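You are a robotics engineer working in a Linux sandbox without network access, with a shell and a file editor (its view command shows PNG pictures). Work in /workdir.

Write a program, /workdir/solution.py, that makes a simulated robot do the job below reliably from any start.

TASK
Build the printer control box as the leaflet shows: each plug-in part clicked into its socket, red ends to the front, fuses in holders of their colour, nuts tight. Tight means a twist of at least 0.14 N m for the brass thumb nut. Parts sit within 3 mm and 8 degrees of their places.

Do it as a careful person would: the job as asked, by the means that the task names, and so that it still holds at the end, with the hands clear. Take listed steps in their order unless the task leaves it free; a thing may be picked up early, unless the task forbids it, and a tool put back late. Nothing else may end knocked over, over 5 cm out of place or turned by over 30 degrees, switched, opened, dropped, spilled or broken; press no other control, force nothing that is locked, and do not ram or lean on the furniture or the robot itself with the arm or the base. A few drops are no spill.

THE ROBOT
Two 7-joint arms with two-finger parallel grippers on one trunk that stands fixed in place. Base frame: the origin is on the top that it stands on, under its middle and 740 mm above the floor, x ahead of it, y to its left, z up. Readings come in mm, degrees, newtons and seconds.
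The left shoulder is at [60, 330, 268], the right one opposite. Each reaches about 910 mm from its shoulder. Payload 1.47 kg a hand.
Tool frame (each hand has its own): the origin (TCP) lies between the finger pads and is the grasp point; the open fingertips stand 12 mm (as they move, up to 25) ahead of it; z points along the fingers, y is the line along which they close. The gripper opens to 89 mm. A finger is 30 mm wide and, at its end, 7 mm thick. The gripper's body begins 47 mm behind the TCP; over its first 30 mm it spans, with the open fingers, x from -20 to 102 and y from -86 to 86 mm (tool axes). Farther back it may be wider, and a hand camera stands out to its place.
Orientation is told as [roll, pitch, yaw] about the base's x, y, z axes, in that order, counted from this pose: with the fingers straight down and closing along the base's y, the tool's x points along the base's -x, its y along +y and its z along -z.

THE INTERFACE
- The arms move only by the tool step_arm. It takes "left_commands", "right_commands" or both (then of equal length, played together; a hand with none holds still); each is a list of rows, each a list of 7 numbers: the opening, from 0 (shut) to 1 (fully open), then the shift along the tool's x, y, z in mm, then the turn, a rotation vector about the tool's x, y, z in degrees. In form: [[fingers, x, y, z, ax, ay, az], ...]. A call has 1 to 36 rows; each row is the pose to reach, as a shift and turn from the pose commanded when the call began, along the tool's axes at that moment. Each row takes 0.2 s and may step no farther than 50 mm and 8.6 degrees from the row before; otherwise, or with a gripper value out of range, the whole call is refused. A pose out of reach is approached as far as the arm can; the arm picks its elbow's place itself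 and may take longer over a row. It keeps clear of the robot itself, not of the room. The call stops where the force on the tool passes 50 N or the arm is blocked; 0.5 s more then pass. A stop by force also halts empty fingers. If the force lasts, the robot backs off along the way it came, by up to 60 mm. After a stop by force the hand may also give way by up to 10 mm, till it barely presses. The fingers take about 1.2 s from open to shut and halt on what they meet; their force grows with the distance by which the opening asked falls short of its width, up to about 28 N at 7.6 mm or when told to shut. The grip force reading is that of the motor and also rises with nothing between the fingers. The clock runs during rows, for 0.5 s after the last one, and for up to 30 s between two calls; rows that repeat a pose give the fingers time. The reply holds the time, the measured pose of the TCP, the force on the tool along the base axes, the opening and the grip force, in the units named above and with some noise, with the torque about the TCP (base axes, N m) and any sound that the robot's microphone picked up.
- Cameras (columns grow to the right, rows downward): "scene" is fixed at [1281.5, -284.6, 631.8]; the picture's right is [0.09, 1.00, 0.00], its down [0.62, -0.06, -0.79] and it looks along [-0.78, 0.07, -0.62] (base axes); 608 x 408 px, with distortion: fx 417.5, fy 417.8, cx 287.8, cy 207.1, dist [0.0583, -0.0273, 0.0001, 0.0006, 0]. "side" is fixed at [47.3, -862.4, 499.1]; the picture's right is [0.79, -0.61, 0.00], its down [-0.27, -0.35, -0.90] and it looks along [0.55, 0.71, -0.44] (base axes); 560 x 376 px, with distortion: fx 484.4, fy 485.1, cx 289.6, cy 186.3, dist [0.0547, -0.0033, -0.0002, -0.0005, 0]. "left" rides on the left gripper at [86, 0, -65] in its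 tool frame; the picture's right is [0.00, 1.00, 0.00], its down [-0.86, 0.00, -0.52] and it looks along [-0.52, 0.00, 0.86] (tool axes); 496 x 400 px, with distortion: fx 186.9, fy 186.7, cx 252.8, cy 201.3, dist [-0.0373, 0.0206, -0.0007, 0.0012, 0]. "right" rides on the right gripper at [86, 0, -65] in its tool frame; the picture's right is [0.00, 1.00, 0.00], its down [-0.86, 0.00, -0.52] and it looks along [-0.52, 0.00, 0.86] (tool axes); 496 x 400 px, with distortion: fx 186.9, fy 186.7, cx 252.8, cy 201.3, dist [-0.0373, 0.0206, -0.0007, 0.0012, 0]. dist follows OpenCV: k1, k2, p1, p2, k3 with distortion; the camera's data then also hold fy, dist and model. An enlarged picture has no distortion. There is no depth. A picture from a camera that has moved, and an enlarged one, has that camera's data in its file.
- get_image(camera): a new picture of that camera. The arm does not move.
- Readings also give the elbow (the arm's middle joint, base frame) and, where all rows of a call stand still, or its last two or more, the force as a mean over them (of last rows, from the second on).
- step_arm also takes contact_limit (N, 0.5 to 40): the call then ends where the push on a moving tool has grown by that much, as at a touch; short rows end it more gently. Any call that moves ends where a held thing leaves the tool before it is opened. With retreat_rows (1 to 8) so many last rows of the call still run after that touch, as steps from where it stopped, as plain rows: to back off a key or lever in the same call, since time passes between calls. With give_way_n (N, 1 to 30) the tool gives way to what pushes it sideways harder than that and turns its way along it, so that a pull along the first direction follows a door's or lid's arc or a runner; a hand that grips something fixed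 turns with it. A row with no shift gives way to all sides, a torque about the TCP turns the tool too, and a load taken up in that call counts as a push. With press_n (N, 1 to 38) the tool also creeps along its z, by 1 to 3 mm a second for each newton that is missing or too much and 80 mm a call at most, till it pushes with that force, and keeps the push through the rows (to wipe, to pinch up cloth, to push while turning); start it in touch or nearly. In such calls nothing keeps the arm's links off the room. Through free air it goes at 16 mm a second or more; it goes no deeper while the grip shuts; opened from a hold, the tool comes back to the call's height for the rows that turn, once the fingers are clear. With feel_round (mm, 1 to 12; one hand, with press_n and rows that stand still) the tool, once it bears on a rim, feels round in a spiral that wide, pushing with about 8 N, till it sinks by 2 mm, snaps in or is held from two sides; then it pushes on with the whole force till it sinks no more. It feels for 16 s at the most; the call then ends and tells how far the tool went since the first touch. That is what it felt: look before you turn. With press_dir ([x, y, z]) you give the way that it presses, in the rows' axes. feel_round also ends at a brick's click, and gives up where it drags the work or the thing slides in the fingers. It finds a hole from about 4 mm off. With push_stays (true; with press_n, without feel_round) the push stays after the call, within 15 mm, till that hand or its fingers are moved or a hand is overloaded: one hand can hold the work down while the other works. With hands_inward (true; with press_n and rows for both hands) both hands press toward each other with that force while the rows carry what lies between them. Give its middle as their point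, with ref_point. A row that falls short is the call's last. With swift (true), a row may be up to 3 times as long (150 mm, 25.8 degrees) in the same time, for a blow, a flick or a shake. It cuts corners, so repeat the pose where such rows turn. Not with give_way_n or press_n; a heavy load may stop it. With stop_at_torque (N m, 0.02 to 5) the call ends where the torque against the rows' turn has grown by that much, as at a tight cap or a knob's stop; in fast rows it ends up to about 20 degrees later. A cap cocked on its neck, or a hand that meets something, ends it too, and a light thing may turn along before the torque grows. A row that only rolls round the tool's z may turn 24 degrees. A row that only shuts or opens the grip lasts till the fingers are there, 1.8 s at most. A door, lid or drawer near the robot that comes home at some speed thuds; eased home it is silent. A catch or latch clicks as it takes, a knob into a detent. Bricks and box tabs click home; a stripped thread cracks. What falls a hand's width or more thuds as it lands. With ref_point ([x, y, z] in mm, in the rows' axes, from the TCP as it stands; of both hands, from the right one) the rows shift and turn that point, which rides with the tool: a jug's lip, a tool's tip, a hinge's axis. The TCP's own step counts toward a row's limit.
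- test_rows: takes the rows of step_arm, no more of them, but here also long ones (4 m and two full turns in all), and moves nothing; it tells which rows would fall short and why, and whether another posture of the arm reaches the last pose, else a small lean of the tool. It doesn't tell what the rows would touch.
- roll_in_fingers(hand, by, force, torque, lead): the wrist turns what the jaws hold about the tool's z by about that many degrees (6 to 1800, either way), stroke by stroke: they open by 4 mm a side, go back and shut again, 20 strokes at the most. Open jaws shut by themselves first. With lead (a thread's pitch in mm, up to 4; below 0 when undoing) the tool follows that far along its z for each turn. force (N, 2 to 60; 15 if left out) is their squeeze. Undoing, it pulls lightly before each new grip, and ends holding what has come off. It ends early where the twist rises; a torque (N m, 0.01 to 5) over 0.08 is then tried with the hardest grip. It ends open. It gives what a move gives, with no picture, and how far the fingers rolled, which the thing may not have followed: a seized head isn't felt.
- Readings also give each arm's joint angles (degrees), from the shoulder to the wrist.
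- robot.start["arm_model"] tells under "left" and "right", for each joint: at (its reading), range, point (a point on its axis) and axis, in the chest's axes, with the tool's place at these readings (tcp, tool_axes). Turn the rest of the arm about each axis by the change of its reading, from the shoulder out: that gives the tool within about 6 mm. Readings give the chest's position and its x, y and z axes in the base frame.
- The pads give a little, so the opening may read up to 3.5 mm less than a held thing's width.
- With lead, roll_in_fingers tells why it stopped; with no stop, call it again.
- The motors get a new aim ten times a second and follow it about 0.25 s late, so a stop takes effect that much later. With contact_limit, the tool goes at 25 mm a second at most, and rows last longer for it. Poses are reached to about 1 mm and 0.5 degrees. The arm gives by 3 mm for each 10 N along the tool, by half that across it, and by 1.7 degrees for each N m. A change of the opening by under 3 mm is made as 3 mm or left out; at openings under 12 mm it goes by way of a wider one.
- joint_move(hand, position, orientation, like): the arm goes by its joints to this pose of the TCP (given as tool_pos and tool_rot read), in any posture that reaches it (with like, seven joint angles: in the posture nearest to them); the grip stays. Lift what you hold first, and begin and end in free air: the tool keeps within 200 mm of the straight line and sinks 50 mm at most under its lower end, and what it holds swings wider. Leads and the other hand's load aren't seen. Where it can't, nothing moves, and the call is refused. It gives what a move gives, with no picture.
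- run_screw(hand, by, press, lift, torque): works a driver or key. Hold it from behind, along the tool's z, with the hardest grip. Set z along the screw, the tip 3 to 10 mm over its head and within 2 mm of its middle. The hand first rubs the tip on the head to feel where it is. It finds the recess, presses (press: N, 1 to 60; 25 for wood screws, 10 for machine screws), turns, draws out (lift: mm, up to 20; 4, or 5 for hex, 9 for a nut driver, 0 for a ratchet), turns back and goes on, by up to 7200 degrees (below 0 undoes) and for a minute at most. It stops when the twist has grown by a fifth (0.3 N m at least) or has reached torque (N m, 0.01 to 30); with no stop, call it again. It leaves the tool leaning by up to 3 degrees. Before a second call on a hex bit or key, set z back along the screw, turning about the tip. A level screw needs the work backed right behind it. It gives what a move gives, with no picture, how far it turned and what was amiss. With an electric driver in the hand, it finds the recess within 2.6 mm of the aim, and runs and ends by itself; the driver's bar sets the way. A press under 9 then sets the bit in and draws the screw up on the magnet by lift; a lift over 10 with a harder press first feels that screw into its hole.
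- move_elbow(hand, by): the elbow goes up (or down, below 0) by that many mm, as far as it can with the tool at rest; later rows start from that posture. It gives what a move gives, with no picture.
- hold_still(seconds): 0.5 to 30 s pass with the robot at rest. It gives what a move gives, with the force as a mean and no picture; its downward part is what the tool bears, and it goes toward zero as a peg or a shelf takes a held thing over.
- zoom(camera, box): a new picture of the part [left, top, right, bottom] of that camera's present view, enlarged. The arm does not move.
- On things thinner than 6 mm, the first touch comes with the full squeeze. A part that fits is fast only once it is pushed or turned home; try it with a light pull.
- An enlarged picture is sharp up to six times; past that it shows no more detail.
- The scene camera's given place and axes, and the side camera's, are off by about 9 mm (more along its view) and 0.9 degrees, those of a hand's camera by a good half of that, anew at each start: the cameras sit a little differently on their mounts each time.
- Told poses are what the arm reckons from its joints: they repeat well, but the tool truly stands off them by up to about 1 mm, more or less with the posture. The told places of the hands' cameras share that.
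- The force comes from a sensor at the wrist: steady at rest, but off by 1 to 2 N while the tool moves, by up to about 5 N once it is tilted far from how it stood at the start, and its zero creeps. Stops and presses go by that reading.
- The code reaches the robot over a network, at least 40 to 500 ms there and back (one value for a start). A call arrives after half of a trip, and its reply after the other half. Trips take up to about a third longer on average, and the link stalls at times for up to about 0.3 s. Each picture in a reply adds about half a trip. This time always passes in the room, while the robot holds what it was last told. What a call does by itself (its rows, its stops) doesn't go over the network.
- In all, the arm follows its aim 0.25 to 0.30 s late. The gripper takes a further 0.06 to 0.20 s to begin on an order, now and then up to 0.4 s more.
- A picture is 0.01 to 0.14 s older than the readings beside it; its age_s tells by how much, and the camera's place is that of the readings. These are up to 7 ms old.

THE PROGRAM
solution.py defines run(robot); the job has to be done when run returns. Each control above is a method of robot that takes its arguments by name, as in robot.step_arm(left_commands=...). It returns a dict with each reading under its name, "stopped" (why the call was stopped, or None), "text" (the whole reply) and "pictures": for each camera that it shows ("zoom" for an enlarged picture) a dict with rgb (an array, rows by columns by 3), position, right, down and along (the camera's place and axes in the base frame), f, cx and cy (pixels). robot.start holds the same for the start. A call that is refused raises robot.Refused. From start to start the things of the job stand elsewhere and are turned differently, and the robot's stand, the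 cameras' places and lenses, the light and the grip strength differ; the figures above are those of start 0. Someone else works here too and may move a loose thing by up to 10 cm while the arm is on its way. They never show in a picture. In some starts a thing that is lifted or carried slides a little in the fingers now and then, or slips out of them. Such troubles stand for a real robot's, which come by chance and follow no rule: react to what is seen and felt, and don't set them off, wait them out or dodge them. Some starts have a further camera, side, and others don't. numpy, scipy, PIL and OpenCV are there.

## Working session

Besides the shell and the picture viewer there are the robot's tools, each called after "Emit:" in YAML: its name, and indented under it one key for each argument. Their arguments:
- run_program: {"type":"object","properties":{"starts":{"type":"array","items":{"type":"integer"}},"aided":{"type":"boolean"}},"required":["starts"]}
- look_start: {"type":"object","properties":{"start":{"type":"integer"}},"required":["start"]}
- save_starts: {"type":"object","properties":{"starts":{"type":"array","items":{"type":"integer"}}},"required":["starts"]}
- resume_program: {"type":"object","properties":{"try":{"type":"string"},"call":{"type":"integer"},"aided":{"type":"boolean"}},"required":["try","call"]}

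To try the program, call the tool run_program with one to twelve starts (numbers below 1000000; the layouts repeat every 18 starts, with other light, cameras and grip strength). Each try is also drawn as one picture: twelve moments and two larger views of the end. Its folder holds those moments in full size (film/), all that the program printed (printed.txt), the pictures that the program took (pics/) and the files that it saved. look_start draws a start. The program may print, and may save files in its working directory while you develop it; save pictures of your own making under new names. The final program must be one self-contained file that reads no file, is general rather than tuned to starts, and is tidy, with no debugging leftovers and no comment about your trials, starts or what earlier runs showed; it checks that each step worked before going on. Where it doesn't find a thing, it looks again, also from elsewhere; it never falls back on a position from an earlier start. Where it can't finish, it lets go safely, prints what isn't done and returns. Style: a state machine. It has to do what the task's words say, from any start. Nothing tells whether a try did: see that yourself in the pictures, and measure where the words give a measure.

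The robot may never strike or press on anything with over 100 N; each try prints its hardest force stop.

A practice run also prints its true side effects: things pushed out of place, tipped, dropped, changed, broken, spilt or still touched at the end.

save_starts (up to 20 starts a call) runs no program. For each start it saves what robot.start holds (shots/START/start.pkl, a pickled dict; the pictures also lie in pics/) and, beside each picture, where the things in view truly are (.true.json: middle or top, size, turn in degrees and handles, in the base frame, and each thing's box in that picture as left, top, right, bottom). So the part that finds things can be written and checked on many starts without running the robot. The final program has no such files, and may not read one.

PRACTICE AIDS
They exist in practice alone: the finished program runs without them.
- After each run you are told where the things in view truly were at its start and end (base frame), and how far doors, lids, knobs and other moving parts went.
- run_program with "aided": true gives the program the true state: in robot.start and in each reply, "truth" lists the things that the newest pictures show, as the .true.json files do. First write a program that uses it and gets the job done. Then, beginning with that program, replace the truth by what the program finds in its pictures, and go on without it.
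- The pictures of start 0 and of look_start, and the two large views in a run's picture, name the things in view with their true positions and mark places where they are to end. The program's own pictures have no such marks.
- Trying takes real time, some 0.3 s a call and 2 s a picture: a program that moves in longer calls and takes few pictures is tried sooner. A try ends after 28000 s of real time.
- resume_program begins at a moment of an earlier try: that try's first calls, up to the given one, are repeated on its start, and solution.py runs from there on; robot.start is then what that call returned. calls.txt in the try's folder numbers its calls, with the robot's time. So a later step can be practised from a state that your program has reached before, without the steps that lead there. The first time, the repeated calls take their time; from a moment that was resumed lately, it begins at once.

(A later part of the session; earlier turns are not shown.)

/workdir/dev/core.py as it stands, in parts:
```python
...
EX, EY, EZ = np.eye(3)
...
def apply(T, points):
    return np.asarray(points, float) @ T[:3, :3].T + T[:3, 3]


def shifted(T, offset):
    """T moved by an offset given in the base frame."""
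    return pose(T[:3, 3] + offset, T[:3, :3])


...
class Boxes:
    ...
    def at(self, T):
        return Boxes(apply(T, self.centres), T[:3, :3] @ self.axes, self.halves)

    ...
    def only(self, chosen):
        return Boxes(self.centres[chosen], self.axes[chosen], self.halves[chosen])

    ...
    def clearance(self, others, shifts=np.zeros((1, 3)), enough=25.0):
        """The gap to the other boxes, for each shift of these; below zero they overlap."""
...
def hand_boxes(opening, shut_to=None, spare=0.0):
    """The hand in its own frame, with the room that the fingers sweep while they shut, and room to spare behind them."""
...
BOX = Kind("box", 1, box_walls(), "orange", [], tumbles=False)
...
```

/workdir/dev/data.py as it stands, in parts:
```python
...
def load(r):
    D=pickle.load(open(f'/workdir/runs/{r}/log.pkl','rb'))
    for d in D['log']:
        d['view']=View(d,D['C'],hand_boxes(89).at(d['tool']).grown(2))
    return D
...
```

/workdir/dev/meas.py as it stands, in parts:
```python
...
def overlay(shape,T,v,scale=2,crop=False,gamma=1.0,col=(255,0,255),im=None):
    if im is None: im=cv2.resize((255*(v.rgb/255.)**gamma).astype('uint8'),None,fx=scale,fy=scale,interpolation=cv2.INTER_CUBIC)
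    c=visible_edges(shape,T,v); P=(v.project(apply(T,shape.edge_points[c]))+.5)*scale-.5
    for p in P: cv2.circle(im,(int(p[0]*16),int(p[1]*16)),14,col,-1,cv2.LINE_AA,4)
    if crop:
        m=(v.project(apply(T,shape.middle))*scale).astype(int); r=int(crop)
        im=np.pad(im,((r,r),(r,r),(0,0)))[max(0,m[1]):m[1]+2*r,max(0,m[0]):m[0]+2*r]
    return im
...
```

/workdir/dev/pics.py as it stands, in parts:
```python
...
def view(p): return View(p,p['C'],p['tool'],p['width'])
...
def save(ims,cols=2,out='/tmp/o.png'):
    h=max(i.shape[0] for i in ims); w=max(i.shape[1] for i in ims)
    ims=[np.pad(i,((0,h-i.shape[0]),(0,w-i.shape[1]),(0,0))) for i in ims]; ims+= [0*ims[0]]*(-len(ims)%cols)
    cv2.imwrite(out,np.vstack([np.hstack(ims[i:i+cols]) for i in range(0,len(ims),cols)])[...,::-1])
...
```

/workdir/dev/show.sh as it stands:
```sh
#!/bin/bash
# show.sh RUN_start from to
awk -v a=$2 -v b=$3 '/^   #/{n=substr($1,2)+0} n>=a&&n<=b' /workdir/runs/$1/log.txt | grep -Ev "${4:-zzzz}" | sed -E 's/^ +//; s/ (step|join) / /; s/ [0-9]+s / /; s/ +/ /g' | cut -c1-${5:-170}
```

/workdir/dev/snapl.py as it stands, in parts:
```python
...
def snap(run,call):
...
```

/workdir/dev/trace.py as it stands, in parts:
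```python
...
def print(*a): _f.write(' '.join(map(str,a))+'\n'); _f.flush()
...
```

View /tmp/o.png

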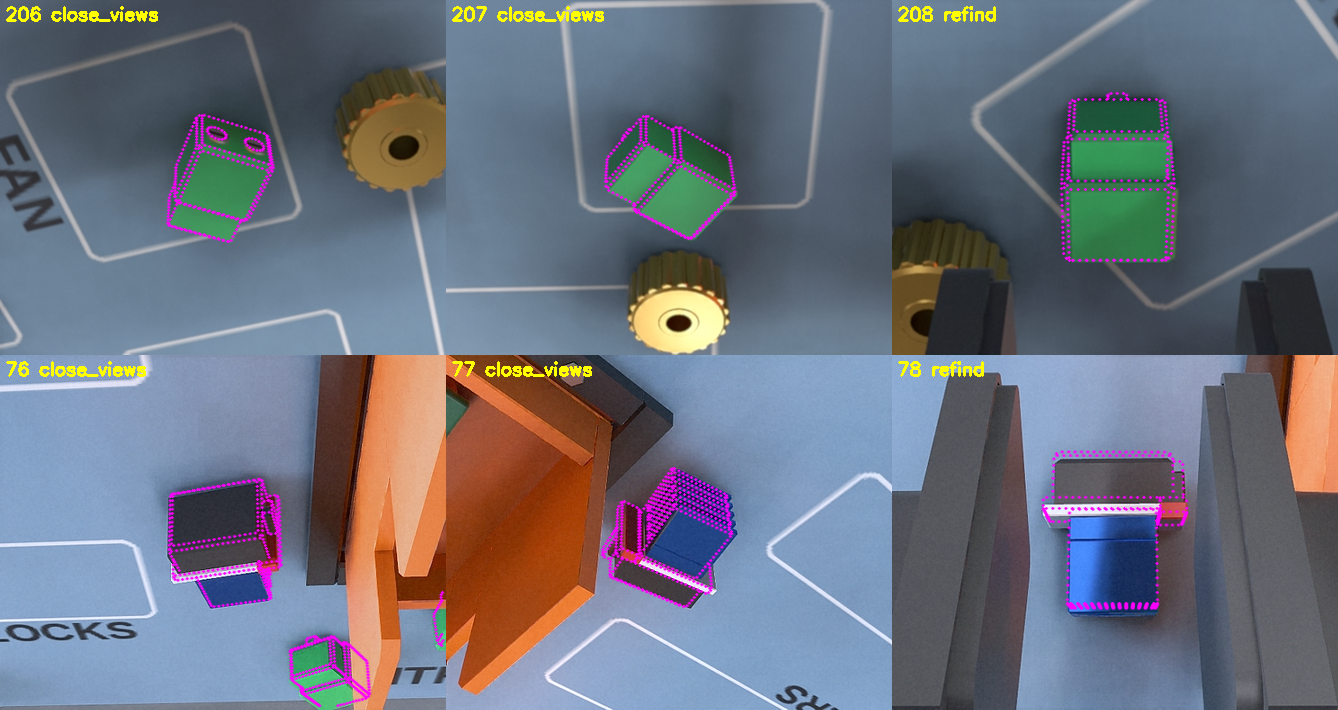

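```bash
cd /workdir && cat dev/snapl.py; ls runs/027_start209 runs/027_start209/film | head -40; grep -E "^ *(218|367|378|390)\b" runs/027_start209/calls.txt | cut -c1-400; sed -n 1,45p src/d_models.py
```

```text
from pics import *
import core,io
def snap(run,call):
    class U(pickle.Unpickler):
        def persistent_load(s,p): return None if p[0]=='robot' else getattr(core,p[1]) if p[0]=='cls' else {**KINDS,'box':BOX,'fuse holders':HOLDERS}[p[1]]
    j=U(open(f'/workdir/runs/{run}/snap/{call}.pkl','rb')).load()
    fresh=leaflet_places(j.bench.box)
    for a,b in zip(fresh,j.bench.places): a.part=b.part
    j.place=fresh[j.bench.places.index(j.place)]; j.bench.places=fresh
    j.bench.__dict__.setdefault('mishaps',[])
    return j
def desc(m,B): return m and f'w{m.width:.0f}:{lean_of(m.start@m.grasp):.0f}/{lean_of(m.target@m.grasp):.0f} c{m.cost:.0f} '+str(np.array(m.postures).round().astype(int).tolist()).replace(' ','')+f' {m.place.name if m.place else apply(B.to_kit,m.target[:3,3]).round()} t{tilt_of(m.target):.0f}'
runs/027_start209:
calls.txt
film
film.png
log.txt
pics
pics.pkl
printed.txt
snap
solution.py

runs/027_start209/film:
00_0s.png
01_52s.png
02_131s.png
03_209s.png
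04_325s.png
05_506s.png
06_698s.png
07_915s.png
08_1131s.png
09_1393s.png
10_1752s.png
11_2178s.png
218 317.7 s step_arm
367 551.3 s step_arm
378 570.1 s step_arm
390 590.4 s step_arm
# ----------------------------------------------------------------------------
# The kit: its parts, and their places as the leaflet shows them.
# Every part's frame has its origin under its foot, z up and -y to the front.
# ----------------------------------------------------------------------------
SIGNS = (-1, 1)
BOARD = np.array([(-370.0, -130.0), (370.0, 170.0)])  # the kit board's corners, from the box's middle
BOARD_THICKNESS = 12.0
FUSE_HOLDERS = [(135, -66), (185, -66)]  # on the kit board
MAINBOARD_RISE = 8.0  # of its supports on the kit board
MAINBOARD_STAND = block("", (-273, -137), (59, 151), (0, MAINBOARD_RISE - 1))
BOX_FLOOR = (0, -22, 4)  # a bare spot on it
PCB_TOP = 1.6
PLUG_HEIGHT = 7.0
PINS = [(62, -40), (-62, -40), (-62, 40), (62, 28)]
STUDS = [(-79, 36), (79, -36)]
NOTCHES = [(-88.5, -12), (88.5, 12)]
SOCKETS = {"driver": [(x, 27) for x in (-46, -23, 0, 23, 46)], "relay": [(44, -3)], "wifi": [(-46, -3)],
           "terminal": [(x, -33) for x in (-43, -19, 5)], "yellow fuse": [(48, -31)], "red fuse": [(29, -31)]}


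def plug(stuff, width, depth, keyed=False):
    corners = [(sx * (width / 2 - inset), sy * (depth / 2 - inset), z)
               for sx in SIGNS for sy in SIGNS for inset, z in ((0.7, 0), (0, 0.7), (0, PLUG_HEIGHT + 0.4))]
    key = [block(stuff, 2.6, (-depth / 2 - 1.8, -depth / 2), (0.6, PLUG_HEIGHT))] if keyed else []
    return [Solid(np.array(corners), stuff)] + key


def driver_solids():
    fins = [block("blue", (x - 0.7, x + 0.7), 12.9, (11.8, 21.7)) for x in np.linspace(-5.8, 5.8, 5)]
    return plug("black", 13, 18, True) + fins + [
        block("white", 15, (-7, 10.3), (7, 8.6)), block("red", 15, (-10.9, -7), (7, 9.1)), block("blue", 13, 12.9, (8.6, 11.8))]


def terminal_solids():
    screws = [rod("metal", (x, 0), 1.9, (20, 21.05)) for x in (-3.8, 3.8)]
    mouths = [block("black", (x - 2.6, x + 2.6), (-6.1, -5), (9.5, 14.5)) for x in (-3.8, 3.8)]
    return plug("green", 13, 9, True) + [block("green", 15, 12, (7, 21), 0.8)] + screws + mouths


def relay_solids():
    return plug("black", 16, 12) + [block("blue", 19, 15, (7, 22), 0.6)]


def wifi_solids():
    tracks = [block("brass", (x - 0.5, x + 0.5), 12, (8, 8.65)) for x in (-11, -9, -7)]
```

```bash
cd /workdir && cat src/l_bench.py
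```

```text
# ----------------------------------------------------------------------------
# The bench: what stands where
# ----------------------------------------------------------------------------
LEAFLET_WIDTH, LEAFLET_HEIGHT, LEAFLET_LEAN = 420.0, 305.0, 28.0
SEARCH_AREA = np.array([(-510.0, -192.0), (510.0, 300.0)])  # from the box's middle
DECKS = {"mainboard": 15, "lid": 49}  # the heights at which a part comes to lie that falls onto the box
FOUND = 0.42  # the score from which a part counts as seen


def robot_boxes(shoulders):
    solids = [block("", 104, 104, (-30, 60)), block("", (-30, 85), 56, (-30, 120)), block("", 40, 40, (0, 700))]
    for x, y, _ in shoulders:
        solids.append(block("", (x - 80, x + 82), (y - 62, y + 62), (-30, 0)))
    slab = Boxes.around([block("", 100, 26, (0, 330)), block("", 126, 33, (0, 14))])
    return Boxes.join([Boxes.around(solids)] + [slab.at(pose((x, y, 0), turn(EZ, yaw))) for x, y, _ in shoulders for yaw in range(0, 180, 30)])


@dataclass(frozen=True)
class Joint:
    """How a part goes into its seat; the heights are those of the part over the seat."""

    fit: str  # loose, snug (pushed home), snap (pushed until it clicks) or thread
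    mouth: float  # where it meets the rim
    inside: float  # below this it has found the opening
    most_lean: float = 10.0  # of the tool

    @property
    def forces(self):
        """The pushes that it may take to go home; the grip can pass on the first two."""
        return {"snap": (16, 23, 31, 41), "snug": (16, 23, 31)}.get(self.fit, ())


PLUG = Joint("snap", 6.0, 3.6)
BLADES = Joint("snap", 6.5, 4.2)
HOLDER = Joint("loose", 5.5, 3.0, 60)


@dataclass(eq=False)
class Place:
    """Where a part belongs: a pose on its host."""

    step: int  # of the leaflet
    name: str
    kind: Kind
    host: object  # the box, or the place of the part that carries this one
    offset: tuple
    joint: Joint
    part: Thing = None

    @property
    def carrier(self):
        return self.host.part if isinstance(self.host, Place) else self.host

    @property
    def pose(self):
        return self.carrier.pose @ pose(self.offset)

    def seat_for(self, thing):
        """Of the poses that a part may have here, the one nearest to its own."""
        return min((thing.kind.turned(self.pose, axes) for axes in thing.kind.symmetries), key=partial(angle_between, thing.pose))

    def has(self, thing, height):
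        """Whether a part stands straight in this place, at most so far above its seat."""
        seat = self.seat_for(thing)
        offset = thing.middle - apply(seat, thing.kind.shape.middle)
        rises = thing.corners[:, 2] - apply(seat, thing.kind.shape.hull)[:, 2]
        return np.hypot(*offset[:2]) < 2.5 and angle_between(seat, thing.pose) < 9 and -3 < offset[2] < height and np.ptp(rises) < 3


def leaflet_places(box):
    """All places, in the leaflet's order."""
    def each(step, name, host, spots, z, joint):
        return [Place(step, name + f" {k + 1}" * (len(spots) > 1), KINDS[name], host, (*spot, z), joint) for k, spot in enumerate(spots)]

    def plugs(step, *names, joint=PLUG):
        return [place for name in names for place in each(step, name, board, SOCKETS[name], PCB_TOP, joint)]

    board, = each(2, "mainboard", box, [(0, 0)], 10, Joint("loose", 6, 2, 25))
    lid, = each(8, "lid", box, [(0, 0)], 16, Joint("loose", 30, 2.5, 60))
    return [board, *plugs(3, "driver"), *plugs(4, "relay", "wifi"), *plugs(5, "terminal"), *plugs(6, "yellow fuse", "red fuse", joint=BLADES),
            *each(7, "grommet", box, NOTCHES, 24, Joint("snug", 22, 12)), lid, *each(9, "nut", box, STUDS, 48.6, Joint("thread", 12, 8, 1)),
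            *each(10, "fan", lid, [(0, 0)], 33, Joint("snap", 10, 6)), *each(11, "guard", lid, [(0, 0)], 46.5, Joint("snap", 6.5, 4))]


class Bench:
    """The fixed things, and the parts that have been found."""

    def __init__(self, kit, shoulders):
        self.kit, self.to_kit = kit, inverse(kit)
        self.ground = None
        self.things = []
        self.box = Thing(BOX, kit)
        self.places = leaflet_places(self.box)
        self.mistaken = []  # finds that a close look did not bear out
        self.mishaps = []  # poses of the tool at which taking a part, or setting one down, has gone wrong
        self.floor = Boxes.around([block("", *BOARD.T, (-100, 0)), block("", 2400, 2400, (-300, -BOARD_THICKNESS))]).at(kit)
        self.fixtures = Boxes.join([Boxes.around(box_walls() + box_bosses() + fuse_holders() + [MAINBOARD_STAND]).at(kit), robot_boxes(shoulders)])
        self.beyond = Boxes.around([block("", 1600, (SEARCH_AREA[1, 1], 900), (-50, 70))]).at(kit)
        self.leaflet = self.leaflet_boxes(0, BOARD[1, 1], 0, 740)
        self.unexplored = Boxes.around([block("", *SEARCH_AREA.T, (0, 55))]).at(kit)

    def leaflet_boxes(self, x, y, yaw, width=LEAFLET_WIDTH):
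        foot = self.kit @ pose((x, y, -BOARD_THICKNESS), turn(EZ, yaw) @ turn(EX, -LEAFLET_LEAN))
        return Boxes.around([block("", width + 16, (-1, 200), (0, LEAFLET_HEIGHT))]).at(foot)

    def standing(self, without=()):
        """All that rises above the table and the kit board."""
        return Boxes.join([self.fixtures, self.leaflet] + [thing.boxes for thing in self.things if thing not in without])

    def obstacles(self, without=()):
        return Boxes.join([self.floor, self.beyond, self.standing(without)] + ([] if self.things else [self.unexplored]))

    def of_kind(self, kind):
        return [thing for thing in self.things if thing.kind is kind]

    def lacking(self, kind):
        return kind.count - len(self.of_kind(kind))

    def loose(self):
        return [thing for thing in self.things if all(place.part is not thing for place in self.places)]

    def free_holders(self):
        holders = [Place(0, "spare holder", None, Thing(HOLDERS, self.kit), (*at, 0), HOLDER) for at in FUSE_HOLDERS]
        return [place for place in holders if all(np.linalg.norm(thing.middle - apply(place.pose, 10 * EZ)) > 9 for thing in self.things)]

    def screen(self, views, without=()):
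        for view in views:
            view.screens = Boxes.join([view.hand, self.standing(without), self.leaflet.grown(8), self.floor.grown(-3).only([0])])

    def floors(self, kind, point, leeway):
        """The levels on which a part near a point may rest."""
        top, inset, reach = self.kit[2, 3], self.ground.inset(point), leeway + kind.shape.radius
        if np.all(np.abs(apply(self.to_kit, point)[:2]) < (95, 60)):
            return list(np.unique(np.maximum(point[2] - np.arange(0, min(kind.shape.radius, 30) + 6, 4.0), top + BOX_FLOOR[2])))
        if kind.name == "mainboard":
            return list(top + MAINBOARD_RISE - np.arange(0, 9 if inset > 0 else 21, 4.0))
        return [top] if inset > reach else [top - BOARD_THICKNESS] if inset < -reach else list(top - np.arange(0, 13, 4.0))

    def at_rest(self, kind, T):
        """The pose of rest on the kit board to which T comes close, if there is one; else T."""
        settling = swing(kind.settled(T[2, :3]), T[2, :3])
        flat = kind.turned(T, settling)
        sink = apply(flat, kind.shape.hull)[:, 2].min() - self.kit[2, 3]
        return shifted(flat, -sink * EZ) if angle_between(settling, np.eye(3)) < 5 and abs(sink) < 2 else T

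    def find_leaflet(self, views):
        """Its foot is where the dark table ends behind the kit board, along a line of its width."""
        points = grid(np.arange(-520, 520, 2.0), np.arange(150, 420, 2.0), -BOARD_THICKNESS)
        flat, near = apply(self.kit, points), points[..., 1] < BOARD[1, 1] + 45
        total, count = np.zeros(points.shape[:2]), np.zeros(points.shape[:2])
        for view in views:
            view.screens = Boxes.join([view.hand] + [thing.boxes.grown(3) for thing in self.of_kind(KINDS["lid"])])
            seen = view.shows(view.project(flat), 3) & (self.ground.inset(view.on_level(view.project(flat), self.kit[2, 3])) < -2)
            if seen.sum() > 500:
                seen[seen] = view.sees(flat[seen])
            if np.sum(seen & near) > 500:
                tone = sample(view.smooth, view.project(flat))[..., 0] + 1
                total += seen * (2 * ramp(tone / np.percentile(tone[seen & near], 40), 1.15, 1.5) - 1)
                count += seen
        paper = (total / np.maximum(count, 1)).astype(np.float32)
        along = np.linspace(-0.49, 0.49, 30) * LEAFLET_WIDTH
        ends = np.array([-0.5, 0.5]) * LEAFLET_WIDTH
        probes = [(lattice(along, (3, 6)), 1), (lattice(along, (-3, -10, -20)), -1),
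                  (lattice(ends * 0.985, range(4, 40, 6)), 0.2), (lattice(ends * 1.03, range(-10, 10, 6)), -0.2)]
        lines = lattice(np.arange(-200, 201, 8.0), np.arange(BOARD[1, 1], 350, 2.0), np.arange(-25, 25.1, 1.0))
        lines = lines[lines[:, 1] - LEAFLET_WIDTH / 2 * np.abs(np.sin(np.radians(lines[:, 2]))) > BOARD[1, 1]]

        def fit(lines):
            middles, ways = lines[:, :1] + 1j * lines[:, 1:2] - complex(*points[0, 0, :2]), np.exp(1j * np.radians(lines[:, 2:]))
            cells = [((middles + ways * (offsets @ (1, 1j))) / 2, weight) for offsets, weight in probes]
            return sum(weight * ndimage.map_coordinates(paper, [at.imag, at.real], order=0).mean(1) for at, weight in cells)

        scores = np.concatenate([fit(some) for some in np.array_split(lines, 50)])
        if scores.max() > 0.8:
            self.leaflet = self.leaflet_boxes(*lines[np.argmax(scores)])

    def chart(self, views, marks):
        """A grid over the search area, and how much of each mark the views show at its points."""
        points = apply(self.kit, grid(*(np.arange(*span, 3.0) for span in SEARCH_AREA.T)))
        points[..., 2] = self.ground.level(points) + 9
        self.screen(views)
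        total, count = np.zeros((2, len(marks), *points.shape[:2]))
        for view in views:
            seen = view.shows(view.project(points), 3)
            seen[seen] = view.sees(points[seen])
            bare = seen.copy()
            if "black" in marks:
                behind = view.on_level(view.project(points[seen]), points[seen][:, 2:] - 11)
                bare[seen] = view.sees(behind) & (apply(self.to_kit, behind)[:, 1] > SEARCH_AREA[0, 1])
            for window in ndimage.find_objects(seen.astype(int)):
                shares = np.maximum(self.ground.evidence(view, points[window], marks), 0)
                if "black" in marks:
                    shares[marks.index("black")] = np.maximum(shares[marks.index("black")], self.ground.roughness(view, points[window]))
                weights = np.array([bare if mark == "black" else seen for mark in marks])
                total[(..., *window)] += shares * weights[(..., *window)]
                count += weights
        total *= ramp(self.ground.inset(points), -170, -20)
        return points, dict(zip(marks, total / np.maximum(count, min(2, len(views)))))

    def best_views(self, views, point, radius, count=4):
        """The sharpest views of a point, each from another side."""
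        rim = point + radius * np.array([EX, -EX, EY, -EY, 0 * EZ])
        worth = np.array([view.sees(rim).mean() ** 3 * view.f / np.linalg.norm(view.eye - point) for view in views])
        chosen = []
        while len(chosen) < count and worth.max() > 0.1:
            chosen.append(views[np.argmax(worth)])
            worth *= [ramp(np.linalg.norm(view.eye - chosen[-1].eye), 10, 100) for view in views]
        return chosen

    def hunches(self, points, chart, radius, count):
        """Points with their leeways at which to try for a part: where its mark shows most, then all over the half-built box."""
        chart = cv2.GaussianBlur(chart, (0, 0), radius / 8) - cv2.GaussianBlur(chart, (0, 0), radius / 3)
        for _ in range(count):
            peak = np.unravel_index(np.argmax(chart), chart.shape)
            if chart[peak] > 0.02:
                yield points[peak] + (0, 0, radius / 6 * (radius > 50)), 4 + radius / 3
            chart[np.linalg.norm(points - points[peak], axis=2) < 1.1 * radius] = 0
        decks = [DECKS[place.name] for place in self.places if place.part and place.name in DECKS]
        for point in lattice(np.linspace(-70, 70, 6), np.linspace(-39, 39, 4), decks[-1:]) if radius < 50 else ():
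            yield apply(self.kit, point + 9 * EZ), 18

    def candidates(self, views, points, chart, kinds):
        """The best pose of any of these kinds for each hunch, until enough of them fit well."""
        radius = max(kind.shape.radius for kind in kinds)
        lacking, found = sum(map(self.lacking, kinds)), []
        for centre, leeway in self.hunches(points, chart, radius, lacking + 7):
            chosen = self.best_views(views, centre, 0.7 * radius)
            if chosen and sum(thing.score > FOUND + 0.2 for thing in found) < lacking:
                rivals = [Thing(kind, *search_pose(kind, chosen, self.ground, centre, leeway, self.floors(kind, centre, leeway), 3, ()))
                          for kind in kinds]
                best = max(rivals, key=lambda thing: thing.score)
                best.score -= self.doubt(best)
                twins = [thing for thing in found if np.linalg.norm(thing.middle - best.middle) < 0.7 * radius]
                if all(twin.score < best.score for twin in twins):
                    found = [thing for thing in found if thing not in twins] + [best]
        return found

    def doubt(self, thing):
        """What speaks against a find: that it was a mistake before, or that it runs through other parts."""
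        mistakes = sum(old.kind is thing.kind and np.linalg.norm(old.middle - thing.middle) < 12 for old in self.mistaken)
        pierced = [other for other in self.things if thing.boxes.clearance(other.boxes, enough=1.0)[0] < -3]
        return 0.1 * mistakes + sum(1 if other.kind is thing.kind else 0.27 for other in pierced)

    def discover(self, views):
        """Adds the parts that the views show and that are still unaccounted for, the large ones first."""
        for smallest, largest in ((50, 200), (0, 50)):
            kinds = [kind for kind in KINDS.values() if self.lacking(kind) and smallest < kind.shape.radius < largest]
            if kinds:
                points, charts = self.chart(views, sorted({kind.mark for kind in kinds}))
            for (mark, _), group in itertools.groupby(kinds, key=lambda kind: (kind.mark, kind.shape.radius > 22)):
                for thing in sorted(self.candidates(views, points, charts[mark], list(group)), key=lambda thing: -thing.score):
                    if thing.score > FOUND - 0.12 and self.lacking(thing.kind):
                        self.things.append(thing)
                        near = np.linalg.norm(points - thing.middle, axis=2) < thing.kind.shape.radius + 20
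                        near[near] = thing.boxes.distances(points[near]).min(1) < 4 + thing.kind.shape.radius / 10
                        for chart in charts.values():
                            chart[near] = 0
                self.screen(views)
            if smallest and kinds:
                self.find_leaflet(views)
```

```bash
cd /workdir && grep -n -A22 "def box_walls" src/d_models.py | cut -c1-190; ls runs/027_start209/snap | sort -n | tr '\n' ' '; cat > dev/q1.py <<'EOF'
from snapl import *
P=load('027_start209')
import os
calls=sorted(int(f[:-4]) for f in os.listdir('/workdir/runs/027_start209/snap'))
j=snap('027_start209',219); B=j.bench
for k,dz in ((78,5),(108,2.5),(111,4),(114,5)):
    p=P[k]; T=shifted(p['tool'],-dz*EZ)
    h=hand_boxes(p['width']).at(T)
    print(k, apply(B.to_kit,T[:3,3]).round(1), (B.to_kit@T)[:3,:3].round(2).T.tolist())
    print([round(float(h.only([i]).clearance(B.fixtures)[0]),1) for i in range(len(h.centres))])
    print([(t.kind.name,round(float(h.clearance(t.boxes)[0]),1)) for t in B.things if h.clearance(t.boxes)[0]<20])
EOF
dev/py q1.py
```

```text
103:def box_walls():
104-    walls = []
105-    for sign in SIGNS:
106-        xs, notch = sorted((87 * sign, 90 * sign)), 12 * sign
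107-        walls += [block("orange", 174, sorted((52 * sign, 55 * sign)), (0, 16)), block("orange", xs, (notch - 8, notch + 8), (0, 28))]
108-        walls += [prism("orange", 0, xs, [(55 * u, 0), (55 * u, 46), (notch + 10 * u, 46), (notch + 8 * u, 44), (notch + 8 * u, 0)])
109-                  for u in SIGNS]
110-        walls += [block("black", 195.2, sorted((55 * sign, 62.6 * sign)), (0, 3.9)),
111-                  block("black", sorted((90 * sign, 97.6 * sign)), 110, (0, 3.9))]
112-    for stud in STUDS:
113-        walls += [rod("orange", stud, 7, (4, 46)), rod("metal", stud, 2.5, (46, 61))]
114-    return walls + [block("orange", 174, 104, (0, 4))]
115-
116-
117-def fuse_holders():
118-    return [wall for at in FUSE_HOLDERS for wall in collar("black", at, (4, 15.4), 3, (0, 5.5), 0.8)]
119-
120-
121-def box_bosses():
122-    return ([rod("orange", at, 4.5, (4, 10)) for at in PINS + [(20, 0), (-20, 0), (62, 41)]]
123-            + [rod("orange", at, 1.9, (10, 16)) for at in PINS])
124-
125-
68.pkl 97.pkl 151.pkl 206.pkl 219.pkl 300.pkl 355.pkl 368.pkl 379.pkl 391.pkl 480.pkl 508.pkl 590.pkl 643.pkl 700.pkl 786.pkl 829.pkl 863.pkl 901.pkl 940.pkl 1028.pkl 1057.pkl 1097.pkl 1120.pkl 1151.pkl 1190.pkl 1239.pkl 78 [-111.5  -67.7   58.9] [[-0.1, 0.5, 0.86], [0.98, 0.18, 0.01], [-0.15, 0.85, -0.51]]
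[25.0, 25.0, 25.0, 25.0, 25.0, 25.0, 25.0, 25.0, 25.0, 25.0, 25.0, 6.7, 5.3, 6.2, 15.5, 25.0, 25.0]
[('driver', 18.6)]
108 [-109.9  -69.7   59.7] [[0.17, -0.93, -0.33], [-0.98, -0.18, 0.0], [-0.06, 0.32, -0.94]]
[25.0, 25.0, 25.0, 25.0, 25.0, 5.4, 4.3, 8.3, 18.0, 25.0, 25.0, 25.0, 25.0, 25.0, 25.0, 25.0, 25.0]
[]
111 [-111.1  -67.3   59.5] [[-0.11, 0.57, 0.81], [0.99, 0.17, 0.01], [-0.13, 0.8, -0.58]]
[25.0, 25.0, 25.0, 25.0, 25.0, 25.0, 25.0, 25.0, 25.0, 25.0, 25.0, 6.0, 5.0, 6.9, 16.3, 25.0, 25.0]
[('driver', 18.9)]
114 [-110.1  -70.3   57.4] [[0.17, -0.93, -0.33], [-0.98, -0.18, 0.0], [-0.06, 0.33, -0.94]]
[25.0, 25.0, 25.0, 25.0, 25.0, 5.6, 4.6, 6.4, 16.1, 25.0, 25.0, 25.0, 25.0, 25.0, 25.0, 25.0, 25.0]
[]
```

```bash
cd /workdir && cat > dev/q2.py <<'EOF'
from snapl import *
ims=[]
for run,call,ks in (('027_start209',219,(76,77,78,108)),('027_start198',1203,(351,353))):
    P=load(run); B=snap(run,call).bench
    for k in ks:
        v=view(P[k]); v.screens=v.hand
        ims.append(overlay(BOX.shape,B.kit,v,0.9,gamma=0.8))
save(ims,3)
EOF
dev/py q2.py
```

```text
(no output)
```

View /tmp/o.png

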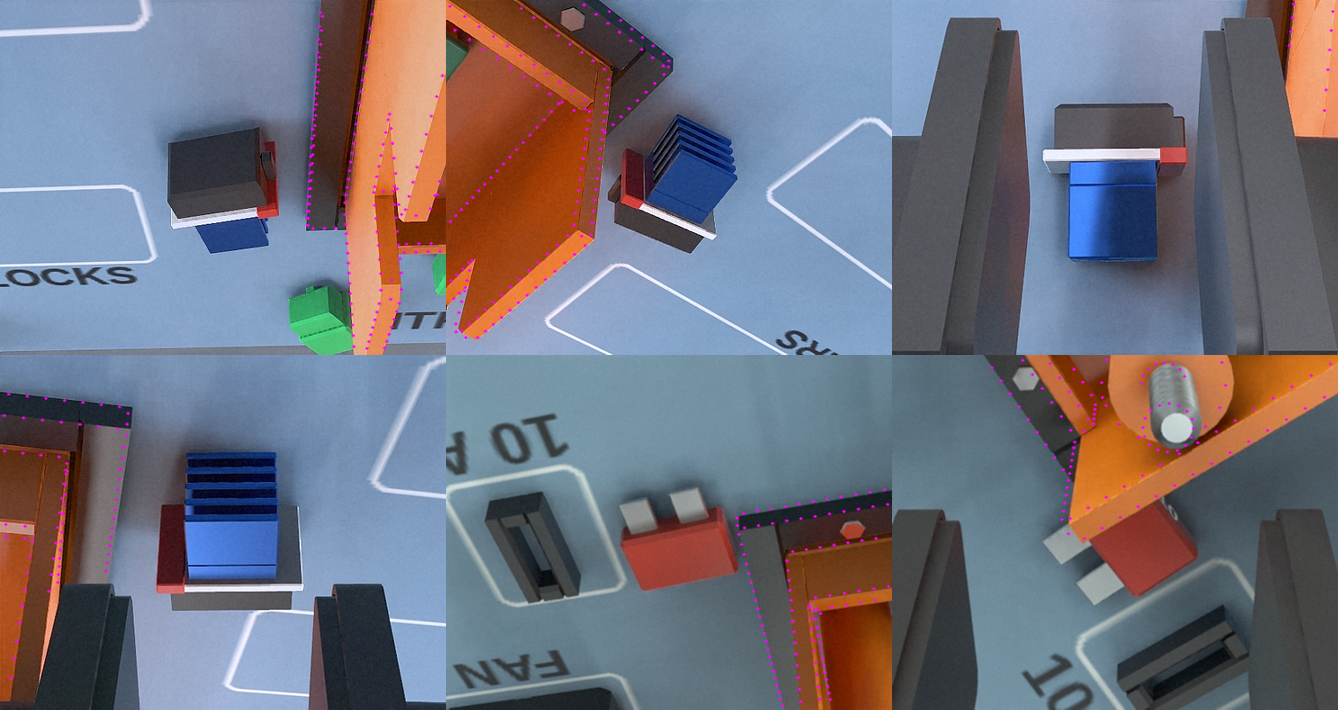

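```bash
cd /workdir && grep -nE "discover|^nut|== nut" runs/027_start205/log.txt | cut -c1-600; echo; dev/show.sh 027_start215 890 902 'close_views|swing_to' 150 | tail -9; dev/show.sh 027_start215 932 943 'close_views|swing_to' 150 | tail -9;  dev/show.sh 027_start215 1258 1300 'close_views|pic' 330 | head -42
```

```text
72:  discover mai(-205 105)0.56 lid(321 117)0.85 gua(379 -44)0.96 fan(93 -114)1.01 nut(110 107)0.84 nut(35 120)0.80 rel(353 -111)0.95 dri(-142 -46)0.81 dri(-115 9)0.75 dri(-302 63)0.74 dri(-244 -139)0.52 dri(-386 -40)0.45 ter(-300 -69)0.92 ter(-123 -74)0.92 ter(-7 -119)0.88 red(148 -82)0.94 yel(184 -64)0.90 wif(240 -144)0.45 gro(-84 137)1.00 gro(34 163)0.80
1483:== nut 1 call 1211 t 1990 cpu 172
1495:nut 1: the part is not where it was seen
1519:  discover nut(159 46)0.82
1520:== nut 1 call 1245 t 2026 cpu 178
1559:== nut 2 call 1275 t 2228 cpu 179

pic 229 refind
refind True 0.97 d(0.0 -0.1 -0.2)(0.1 0.0 -0.0) (130.9 -46.0 2.9) t90 y-85 err(-0.4 0.4 0.4) tt90
#897 grip/approach c3.5 (113.9 -48.7 36.2) F(-0.8 0.1 -0.4) w32.9 
#898 grip/approach c3.5 (113.7 -48.7 31.9) F(-0.8 -0.1 -0.4) w32.9 
#899 grip/approach c3.5 (113.8 -48.7 28.6) F(-0.9 -0.2 -0.6) w32.9 
#900 grip/set_opening (113.8 -48.8 30.9) F(-0.8 0.1 0.2) w0.0 stopped in row 1 (left hand): the held thing left the tool; the commanded pose is now th
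red fuse: the fingers shut on nothing
#901 let_go/set_opening (113.7 -48.6 31.4) F(-0.7 -0.9 1.6) w11.5 
#902 recover/rise (113.9 -49.5 62.5) F(-0.7 0.0 -0.8) w12.0 
#937 reach/travel (113.2 -48.5 61.0) F(-0.8 0.2 -0.1) w32.4 
pic 245 refind
refind True 0.92 d(-0.0 0.3 -0.3)(-0.0 -0.0 0.0) (131.0 -46.3 3.0) t90 y106 err(0.5 0.4 0.5) tt90
#939 grip/approach c3.5 (113.6 -48.2 36.3) F(-0.9 0.2 -0.5) w32.4 
#940 grip/approach c3.5 (114.1 -48.2 32.0) F(-0.7 0.3 -0.4) w32.4 
#941 grip/approach c3.5 (113.9 -48.1 29.6) F(-1.0 0.2 -0.4) w32.4 
#942 grip/set_opening (113.8 -48.5 30.9) F(-1.5 1.9 2.6) w0.0 
red fuse: the fingers shut on nothing
#943 let_go/set_opening (114.2 -48.4 31.3) F(-2.7 0.4 5.6) w12.0 
#1258 push/bear p18.9 (-0.1 -0.6 87.3) F(0.0 -0.9 19.6) w40.1 heard: snap
#1259 push/bear p1 (-0.2 -0.6 87.4) F(-2.6 1.3 2.2) w40.1 
#1260 let_go/set_opening (-0.2 -0.6 87.4) F(-0.6 -0.1 -1.1) w49.9 
#1261 seat/rise (0.6 -0.5 116.9) F(-0.7 0.0 -1.1) w49.9 
== guard call 1261 t 2126 cpu 179
#1262 travel/swing_to (317.6 -185.8 104.6) F(-0.4 2.0 -2.0) w49.9 
#1263 go_to_any/set_opening (317.5 -186.0 104.7) F(-0.3 1.9 -2.1) w88.8 
#1265 travel/swing_to (312.1 -127.5 104.8) F(-1.1 -0.4 0.3) w88.8 
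inspect 0.72 (343.8 -154.8 -5.0) t12 y-124
plan w47 open57 44/50 c11.0 -> (-167.9 -97.9 0.0) t0 y-170
#1267 reach/set_opening (312.0 -127.6 104.8) F(-1.3 -0.4 0.5) w56.9 
REFUSED joint_move was refused: it found no way there; nothing moved [ 11.7 -8.2 1.5 154.2 -13.1 85. -9.6] [ -3. -10. -1. 164. -13. 70. 158.]
#1268 swing_to/swing_to (320.7 -145.9 78.9) F(-1.2 0.0 0.1) w56.9 
REFUSED joint_move was refused: it found no way there; nothing moved [ 2.1 -8.9 2.5 158.7 -12.6 77.4 73.9] [ -3. -10. -1. 164. -13. 70. 158.]
#1269 swing_to/swing_to (325.9 -153.7 66.8) F(-1.0 -0.1 0.1) w56.9 
REFUSED joint_move was refused: it found no way there; nothing moved [ -3. -9.8 3.3 161.2 -12.3 73.5 115.3] [ -3. -10. -1. 164. -13. 70. 158.]
REFUSED joint_move was refused: it found no way there; nothing moved [ -3. -9.8 3.3 161.2 -12.3 73.5 115.3] [ -3. -10. 1. 162. -13. 72. 136.]
#1270 swing_to/swing_to (327.2 -155.0 64.6) F(-0.9 -0.4 0.0) w56.9 
guard: joint_move was refused: it found no way there; nothing moved
== guard call 1270 t 2140 cpu 180
#1271 travel/swing_to (336.2 -196.8 104.7) F(-0.4 1.5 -2.5) w56.9 
#1272 go_to_any/set_opening (336.1 -196.7 104.7) F(-0.5 1.6 -2.5) w88.8 
#1274 travel/swing_to (303.0 -148.2 105.1) F(-0.8 0.4 -0.3) w88.8 
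inspect 0.76 (343.7 -154.9 -5.1) t12 y-124
plan w47 open57 60/50 c14.6 -> (-167.9 -97.9 0.0) t0 y-170
#1276 reach/set_opening (302.9 -148.4 105.0) F(-1.0 0.3 -0.3) w56.9 
#1277 travel/swing_to (335.2 -180.5 50.5) F(-0.4 1.8 -1.8) w56.9 
refind True 0.89 d(0.4 -0.2 0.0)(0.1 -0.1 -0.0) (343.3 -155.1 -5.1) t12 y-124
#1279 grip/approach c3.5 (333.3 -179.3 33.2) F(0.0 1.9 -2.0) w56.9 
#1280 grip/approach c3.5 (331.4 -179.0 21.3) F(-0.3 1.8 -2.1) w56.9 
#1281 grip/approach c3.5 (332.3 -178.5 18.9) F(-0.4 1.8 -2.1) w56.9 
#1282 grip/set_opening (332.2 -178.6 19.0) F(-0.3 2.1 -1.7) w46.8 
#1283 grip/lift (332.3 -178.9 24.4) F(-0.3 1.9 -2.2) w46.8 
#1284 lift/rise (335.3 -181.2 55.9) F(1.0 3.4 -5.7) w46.8 
study_hold 0.19 d(tool)(0.0 0.0 0.0)(0.0 0.0 0.0) w46.8
#1286 swing_to/swing_to (83.7 -283.7 49.9) F(-0.9 0.0 -0.4) w46.8 
#1287 swing_to/swing_to (-171.3 -77.3 53.5) F(-1.5 -1.9 0.8) w46.8 
study_hold 0.19 d(tool)(0.0 0.0 0.0)(0.0 0.0 0.0) w46.8
#1289 set_down/approach c2.5 (-171.1 -77.7 43.5) F(-1.7 -1.8 0.8) w46.8 TOUCH5
guard: the part met something above the board
#1290 put_back/rise (-171.2 -76.9 63.5) F(-1.6 -1.6 0.6) w46.8 
#1291 travel/swing_to (-186.1 -2.9 55.7) F(-1.1 -2.3 0.2) w46.8 
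```

```bash
cd /workdir && for d in runs/027_start*; do echo -n "$(basename $d|cut -c10-): "; grep -E "rose to the torque" $d/log.txt | sed -E 's/.*\(([-0-9. ]+)\) *F.*/\1/' | awk '{printf "[%s %s %s] ",$1,$2,$3}'; awk '/^== /{p=$2} /heard:/{if(p=="fan"||p=="guard"||p=="grommet"||p=="lid"||p=="nut"){match($0,/heard:.*/); printf "%s:%s; ",p,substr($0,RSTART+7,12)}}' $d/log.txt; tail -1 $d/log.txt | cut -c1-60; done; dev/show.sh 027_start204 955 972 'pic' 150; grep -m2 "rose to the torque" runs/027_start204/log.txt | cut -c1-500
```

```text
198: END 2351.1 cpu 521.413112093 MB 359
200: [-79.8 36.0 78.9] [78.8 -35.6 76.7] fan:snap; guard:snap; END 2437.3 cpu 135.261309138 MB 353
201: [-79.1 36.6 77.1] [80.4 -36.2 80.7] fan:snap; guard:snap; END 2339.2 cpu 165.182182936 MB 361
202: END 2109.1 cpu 788.161981153 MB 372
204: [-79.3 35.4 80.1] [78.6 -37.2 79.0] fan:snap; guard:snap; END 2176.4 cpu 115.088540466 MB 346
205: [-79.3 35.6 76.6] [79.8 -35.7 77.9] fan:snap; guard:snap; END 2563.9 cpu 189.490032713 MB 359
206: [-78.8 36.1 78.8] [79.8 -36.1 77.3] fan:snap; guard:snap; END 2172.8 cpu 123.699060684 MB 350
208: [-78.9 35.5 78.3] [79.5 -37.0 78.8] fan:snap; guard:snap; END 2294.7 cpu 133.114728734 MB 352
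209: [-78.9 36.0 78.2] [78.6 -36.5 79.4] fan:snap; guard:snap; END 2178.1 cpu 141.656300386 MB 352
210: [-78.8 36.2 77.3] [79.3 -36.5 77.6] fan:snap; guard:snap; END 2420.6 cpu 139.401137391 MB 351
212: [-78.6 36.0 77.7] [79.4 -36.6 81.1] fan:snap; guard:snap; END 2362.4 cpu 133.639174713 MB 355
215: [-79.7 36.4 78.5] [79.4 -35.8 77.0] fan:snap; guard:snap; END 2229.1 cpu 188.450730607 MB 352
#956 travel/swing_to (267.6 178.7 151.4) F(-1.2 0.7 -0.7) w44.0 
#957 go_to_any/set_opening (268.1 178.4 151.3) F(-1.1 0.7 0.1) w88.3 
#959 travel/swing_to (290.8 113.5 151.8) F(-1.3 0.9 -0.5) w88.3 
inspect 0.99 (323.5 158.7 -0.9) t8 y-108 err(0.4 1.0 -0.2) tt8
plan w47 open57 50/50 c8.1 -> lid
#961 reach/set_opening (290.6 113.5 151.6) F(-1.1 0.8 -0.6) w56.3 
#962 swing_to/swing_to (275.9 129.7 98.3) F(-1.2 0.3 -0.5) w56.3 
#963 swing_to/swing_to (299.2 168.2 122.1) F(-1.1 0.9 -0.2) w56.3 
#964 reach/travel (317.0 174.2 97.8) F(-0.9 0.8 1.5) w56.3 
refind False 0.16 d(0.0 0.0 0.0)(0.0 0.0 0.0) (323.5 158.7 -0.9) t8 y-108 err(0.4 1.0 -0.2) tt8
lid: the part is not seen under the hand
== lid call 965 t 1626 cpu 104
#966 travel/swing_to (257.3 204.6 145.3) F(-1.3 1.1 -0.3) w56.3 
#967 go_to_any/set_opening (257.2 205.4 146.8) F(-1.1 0.5 0.1) w88.3 
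#969 swing_to/swing_to (241.1 133.1 70.3) F(-1.1 0.2 -0.4) w88.3 
#970 swing_to/swing_to (300.7 85.1 147.1) F(-1.4 0.5 -0.5) w88.3 
inspect 0.90 (323.4 158.3 -0.9) t8 y-108 err(0.3 0.6 -0.2) tt8
plan w47 open57 50/50 c8.5 -> lid
#972 reach/set_opening (300.5 85.3 146.8) F(-1.4 0.4 -0.6) w56.3 
   #1028 1868s seat/tighten roll b900 t0.22 l0.8 (-79.3 35.4 80.1) F(-1.6 0.5 -0.1) w32.3 fingers rolled: 364.0 | strokes: 4 | stopped: the twist at the wrist rose to the torque asked for
   #1060 2056s seat/tighten roll b900 t0.22 l0.8 (78.6 -37.2 79.0) F(-1.5 0.0 0.0) w32.3 fingers rolled: 338.0 | strokes: 4 | stopped: the twist at the wrist rose to the torque asked for
```

```bash
cd /workdir && for d in runs/027_start2*; do echo -n "$(basename $d|cut -c10-): "; awk '/rose to the torque/{f=1} f&&/refind (True|False)/{ s=$0; sub(/.*\) \(/,"(",s); printf "%s %s %s  ",$2,$3,s; f=0}' $d/log.txt; echo; done; dev/show.sh 027_start204 1018 1033 'pic' 190; cat src/g_kinds.py | sed -n 1,97p
```

```text
200: True 0.87 (-79.2 36.8 61.0) t180 y180  False 0.37 (78.6 -36.7 48.7) t0 y45  
201: False 0.19 (-78.2 37.4 60.5) t180 y-120  True 0.63 (79.6 -35.9 47.9) t1 y60  
202: 
204: True 0.65 (-78.5 36.4 49.1) t1 y-90  False 0.51 (79.4 -36.0 48.7) t0 y-135  
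205: True 0.65 (-78.7 35.6 48.8) t1 y-75  True 0.77 (79.2 -36.3 59.5) t180 y-135  
206: True 0.75 (-79.1 36.8 61.1) t180 y45  True 0.75 (78.8 -36.3 61.2) t180 y-135  
208: True 0.78 (-78.7 36.1 49.0) t0 y-120  True 0.76 (79.4 -36.1 48.1) t1 y30  
209: False 0.61 (-78.7 36.3 60.6) t180 y90  True 0.68 (79.0 -36.6 48.5) t1 y-135  
210: True 0.77 (-79.4 36.2 61.1) t180 y60  True 0.94 (78.5 -36.2 48.9) t1 y-75  
212: True 0.72 (-79.2 35.8 62.1) t180 y30  True 0.79 (78.9 -36.6 48.9) t0 y-150  
215: True 0.96 (-79.6 35.8 59.8) t180 y-135  True 0.92 (78.6 -36.7 48.3) t1 y180  
#1020 insert/approach c3.5 (-78.7 36.8 96.4) F(-1.2 0.2 -0.3) w21.1 
#1021 insert/approach c3.5 (-78.9 36.5 92.8) F(-1.3 0.1 -0.3) w21.1 
#1022 insert/approach c3.5 (-78.5 36.5 87.6) F(-1.3 0.1 -0.4) w21.1 
#1023 insert/approach c3.5 (-78.4 36.0 83.3) F(-1.5 0.1 0.3) w21.1 TOUCH4
insert True calls 5 off(-0.7 0.3 4.9)
#1024 push/press g1.5 p5.5 (-78.4 36.1 83.3) F(-1.9 0.0 5.2) w21.1 
#1025 push/bear p1 (-78.4 36.1 83.3) F(-1.1 -0.4 0.6) w21.1 
#1026 seat/tighten roll b900 t0.22 l0.8 (-78.9 36.1 82.8) F(-1.5 0.3 0.0) w32.3 fingers rolled: 900.0 | strokes: 6
#1027 seat/tighten roll b900 t0.22 l0.8 (-79.1 34.7 80.5) F(-1.3 0.0 0.2) w32.3 fingers rolled: 900.0 | strokes: 6
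#1028 seat/tighten roll b900 t0.22 l0.8 (-79.3 35.4 80.1) F(-1.6 0.5 -0.1) w32.3 fingers rolled: 364.0 | strokes: 4 | stopped: the twist at the wrist rose to the torque asked for
#1029 seat/rise (-79.7 35.4 112.3) F(-1.2 0.3 -0.4) w32.3 
#1030 verify/set_opening (-79.6 35.2 112.2) F(-1.1 0.4 -0.3) w43.5 
refind True 0.65 d(0.2 -0.0 0.4)(0.1 0.8 0.0) (-78.5 36.4 49.1) t1 y-90
== nut 2 call 1031 t 1870 cpu 108
#1032 travel/swing_to (34.3 121.0 65.7) F(-1.4 0.3 -0.2) w43.5 
#1033 go_to_any/set_opening (34.2 121.0 65.4) F(-1.8 0.2 0.0) w88.3 
# ----------------------------------------------------------------------------
# Kinds of parts
# ----------------------------------------------------------------------------
@dataclass(eq=False)
class Handle:
    """A block of a part that the fingers can shut on, along one of the part's axes."""

    axis: int
    low: np.ndarray
    high: np.ndarray
    cost: float

    @property
    def width(self):
        return (self.high - self.low)[self.axis]


def handles(axes, xs, ys, zs, cost=0.0):
    corners = block("", xs, ys, zs).corners
    return [Handle("xyz".index(axis), corners.min(0), corners.max(0), cost) for axis in axes]


class Kind:
    """A kind of part: its shape, the colour that marks it out, its handles and the ways it can lie."""

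    def __init__(self, name, count, solids, mark, grips, symmetry=1, tumbles=True, bulk=None, reversible=False, sides="xy"):
        self.name, self.count, self.mark, self.handles, self.tumbles = name, count, mark, grips, tumbles
        self.shape = Shape(solids, 1.0 if tumbles else 2.5)
        self.boxes = Boxes.around(bulk or solids)
        self.symmetries = np.array([turn(EZ, 360 * k / symmetry) for k in range(symmetry)])
        self.spins = self.symmetries[:max(symmetry // 2, 1)]
        self.tops = [EZ, -EZ][:1 + reversible]
        if reversible:
            self.symmetries = np.vstack([self.symmetries, self.symmetries @ turn(EX, 180)])
        self.sides = [self.settled(sign * np.eye(3)["xy".index(axis)]) for axis in sides * tumbles for sign in SIGNS]
        ups = [up for up in itertools.product((0, 1, -1), repeat=3) if any(up)]
        self.rests = [swing(up, EZ) for up in (ups if tumbles else itertools.product((0, 1, -1), (0, 1, -1), (10,)))]

    def settled(self, up):
        """The direction in the part that points up once it has been laid down with about this one up."""
        planes = face_planes(self.shape.hull)
        depths = -planes @ (*self.shape.middle, 1) / np.maximum(-planes[:, :3] @ up, 1e-6)
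        return -planes[depths.argmin(), :3]

    def turned(self, T, axes):
        """The pose T, turned about the part's middle by a turn given in the part's frame."""
        return T @ pose(self.shape.middle - axes @ self.shape.middle, axes)

    @cached_property
    def aspects(self):
        return Aspects(self.shape, 48 if self.tumbles else 128)


KINDS = {kind.name: kind for kind in (
    Kind("mainboard", 1, mainboard_solids(), "green", handles("y", 36, (-9, 3), (2, 21.6)), tumbles=False),
    Kind("lid", 1, lid_solids(), "grey", handles("xy", 46.8, 46.8, (33, 43)), 2, tumbles=False,
         bulk=[block("", 180, 110, (30, 33)), block("", 173, 110, (0, 30)), block("", 46.8, 46.8, (33, 43))]),
    Kind("guard", 1, guard_solids(), "yellow", handles("x", 47, 47, (0, 9)), 4, bulk=[block("", 47, 47, (0, 9))]),
    Kind("fan", 1, fan_solids(), "black", handles("x", 40, 40, (0, 20)) + handles("z", 40, 40, (0, 20), 3), 4),
    Kind("nut", 2, nut_solids(), "brass", handles("x", 21.6, 8, (0, 12)) + handles("z", 15, 15, (0, 12), 3), 24,
         bulk=[block("", 21.6, 21.6, (0, 12))], reversible=True, sides=""),
    Kind("driver", 5, driver_solids(), "blue", handles("xy", 13, 12.9, (9, 21.7)) + handles("xy", 15, (-10.9, 10.3), (7, 8.6), 1)
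         + handles("z", 13, 12.9, (0, 21.7), 1) + handles("x", 13, 18, (0.5, 7), 3), sides="x"),
    Kind("relay", 1, relay_solids(), "blue", handles("xy", 19, 15, (7, 22)) + handles("z", 16, 12, (0, 22), 1), 2),
    Kind("terminal", 3, terminal_solids(), "green", handles("xy", 15, 12, (7, 21)) + handles("z", 13, 9, (0, 21), 1)),
    *(Kind(f"{colour} fuse", 1, fuse_solids(colour), colour, handles("xy", 5.5, 19, (7, 20)) + handles("z", 3.6, 14.5, (0, 20), 2), 2)
      for colour in ("red", "yellow")),
    Kind("wifi", 1, wifi_solids(), "purple", handles("xy", (-4.5, 11.5), 13, (8.6, 17.5)) + handles("xy", 24.8, 15.9, (7, 8.6), 2)
         + handles("z", (-4.5, 9), 11, (0, 17.5), 1) + handles("x", 18, 11, (0.5, 7), 3), sides="y"),
    Kind("grommet", 2, grommet_solids(), "black", handles("xy", 12, 23.6, (0, 21.7)) + handles("z", 12, 23.6, (0, 21.7), 1), 2,
         bulk=[block("", 12, 23.6, (0, 21.7))]))}
BOX = Kind("box", 1, box_walls(), "orange", [], tumbles=False)
HOLDERS = Kind("fuse holders", 1, fuse_holders(), "black", [])


@dataclass(eq=False)
class Thing:
    """One part, where it was last seen."""

    kind: Kind
    pose: np.ndarray
    score: float = 1.0
    staged: bool = False  # whether the hand has set it down

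    @property
    def middle(self):
        return apply(self.pose, self.kind.shape.middle)

    @property
    def boxes(self):
        return self.kind.boxes.at(self.pose)

    @property
    def corners(self):
        return apply(self.pose, self.kind.shape.hull)
```

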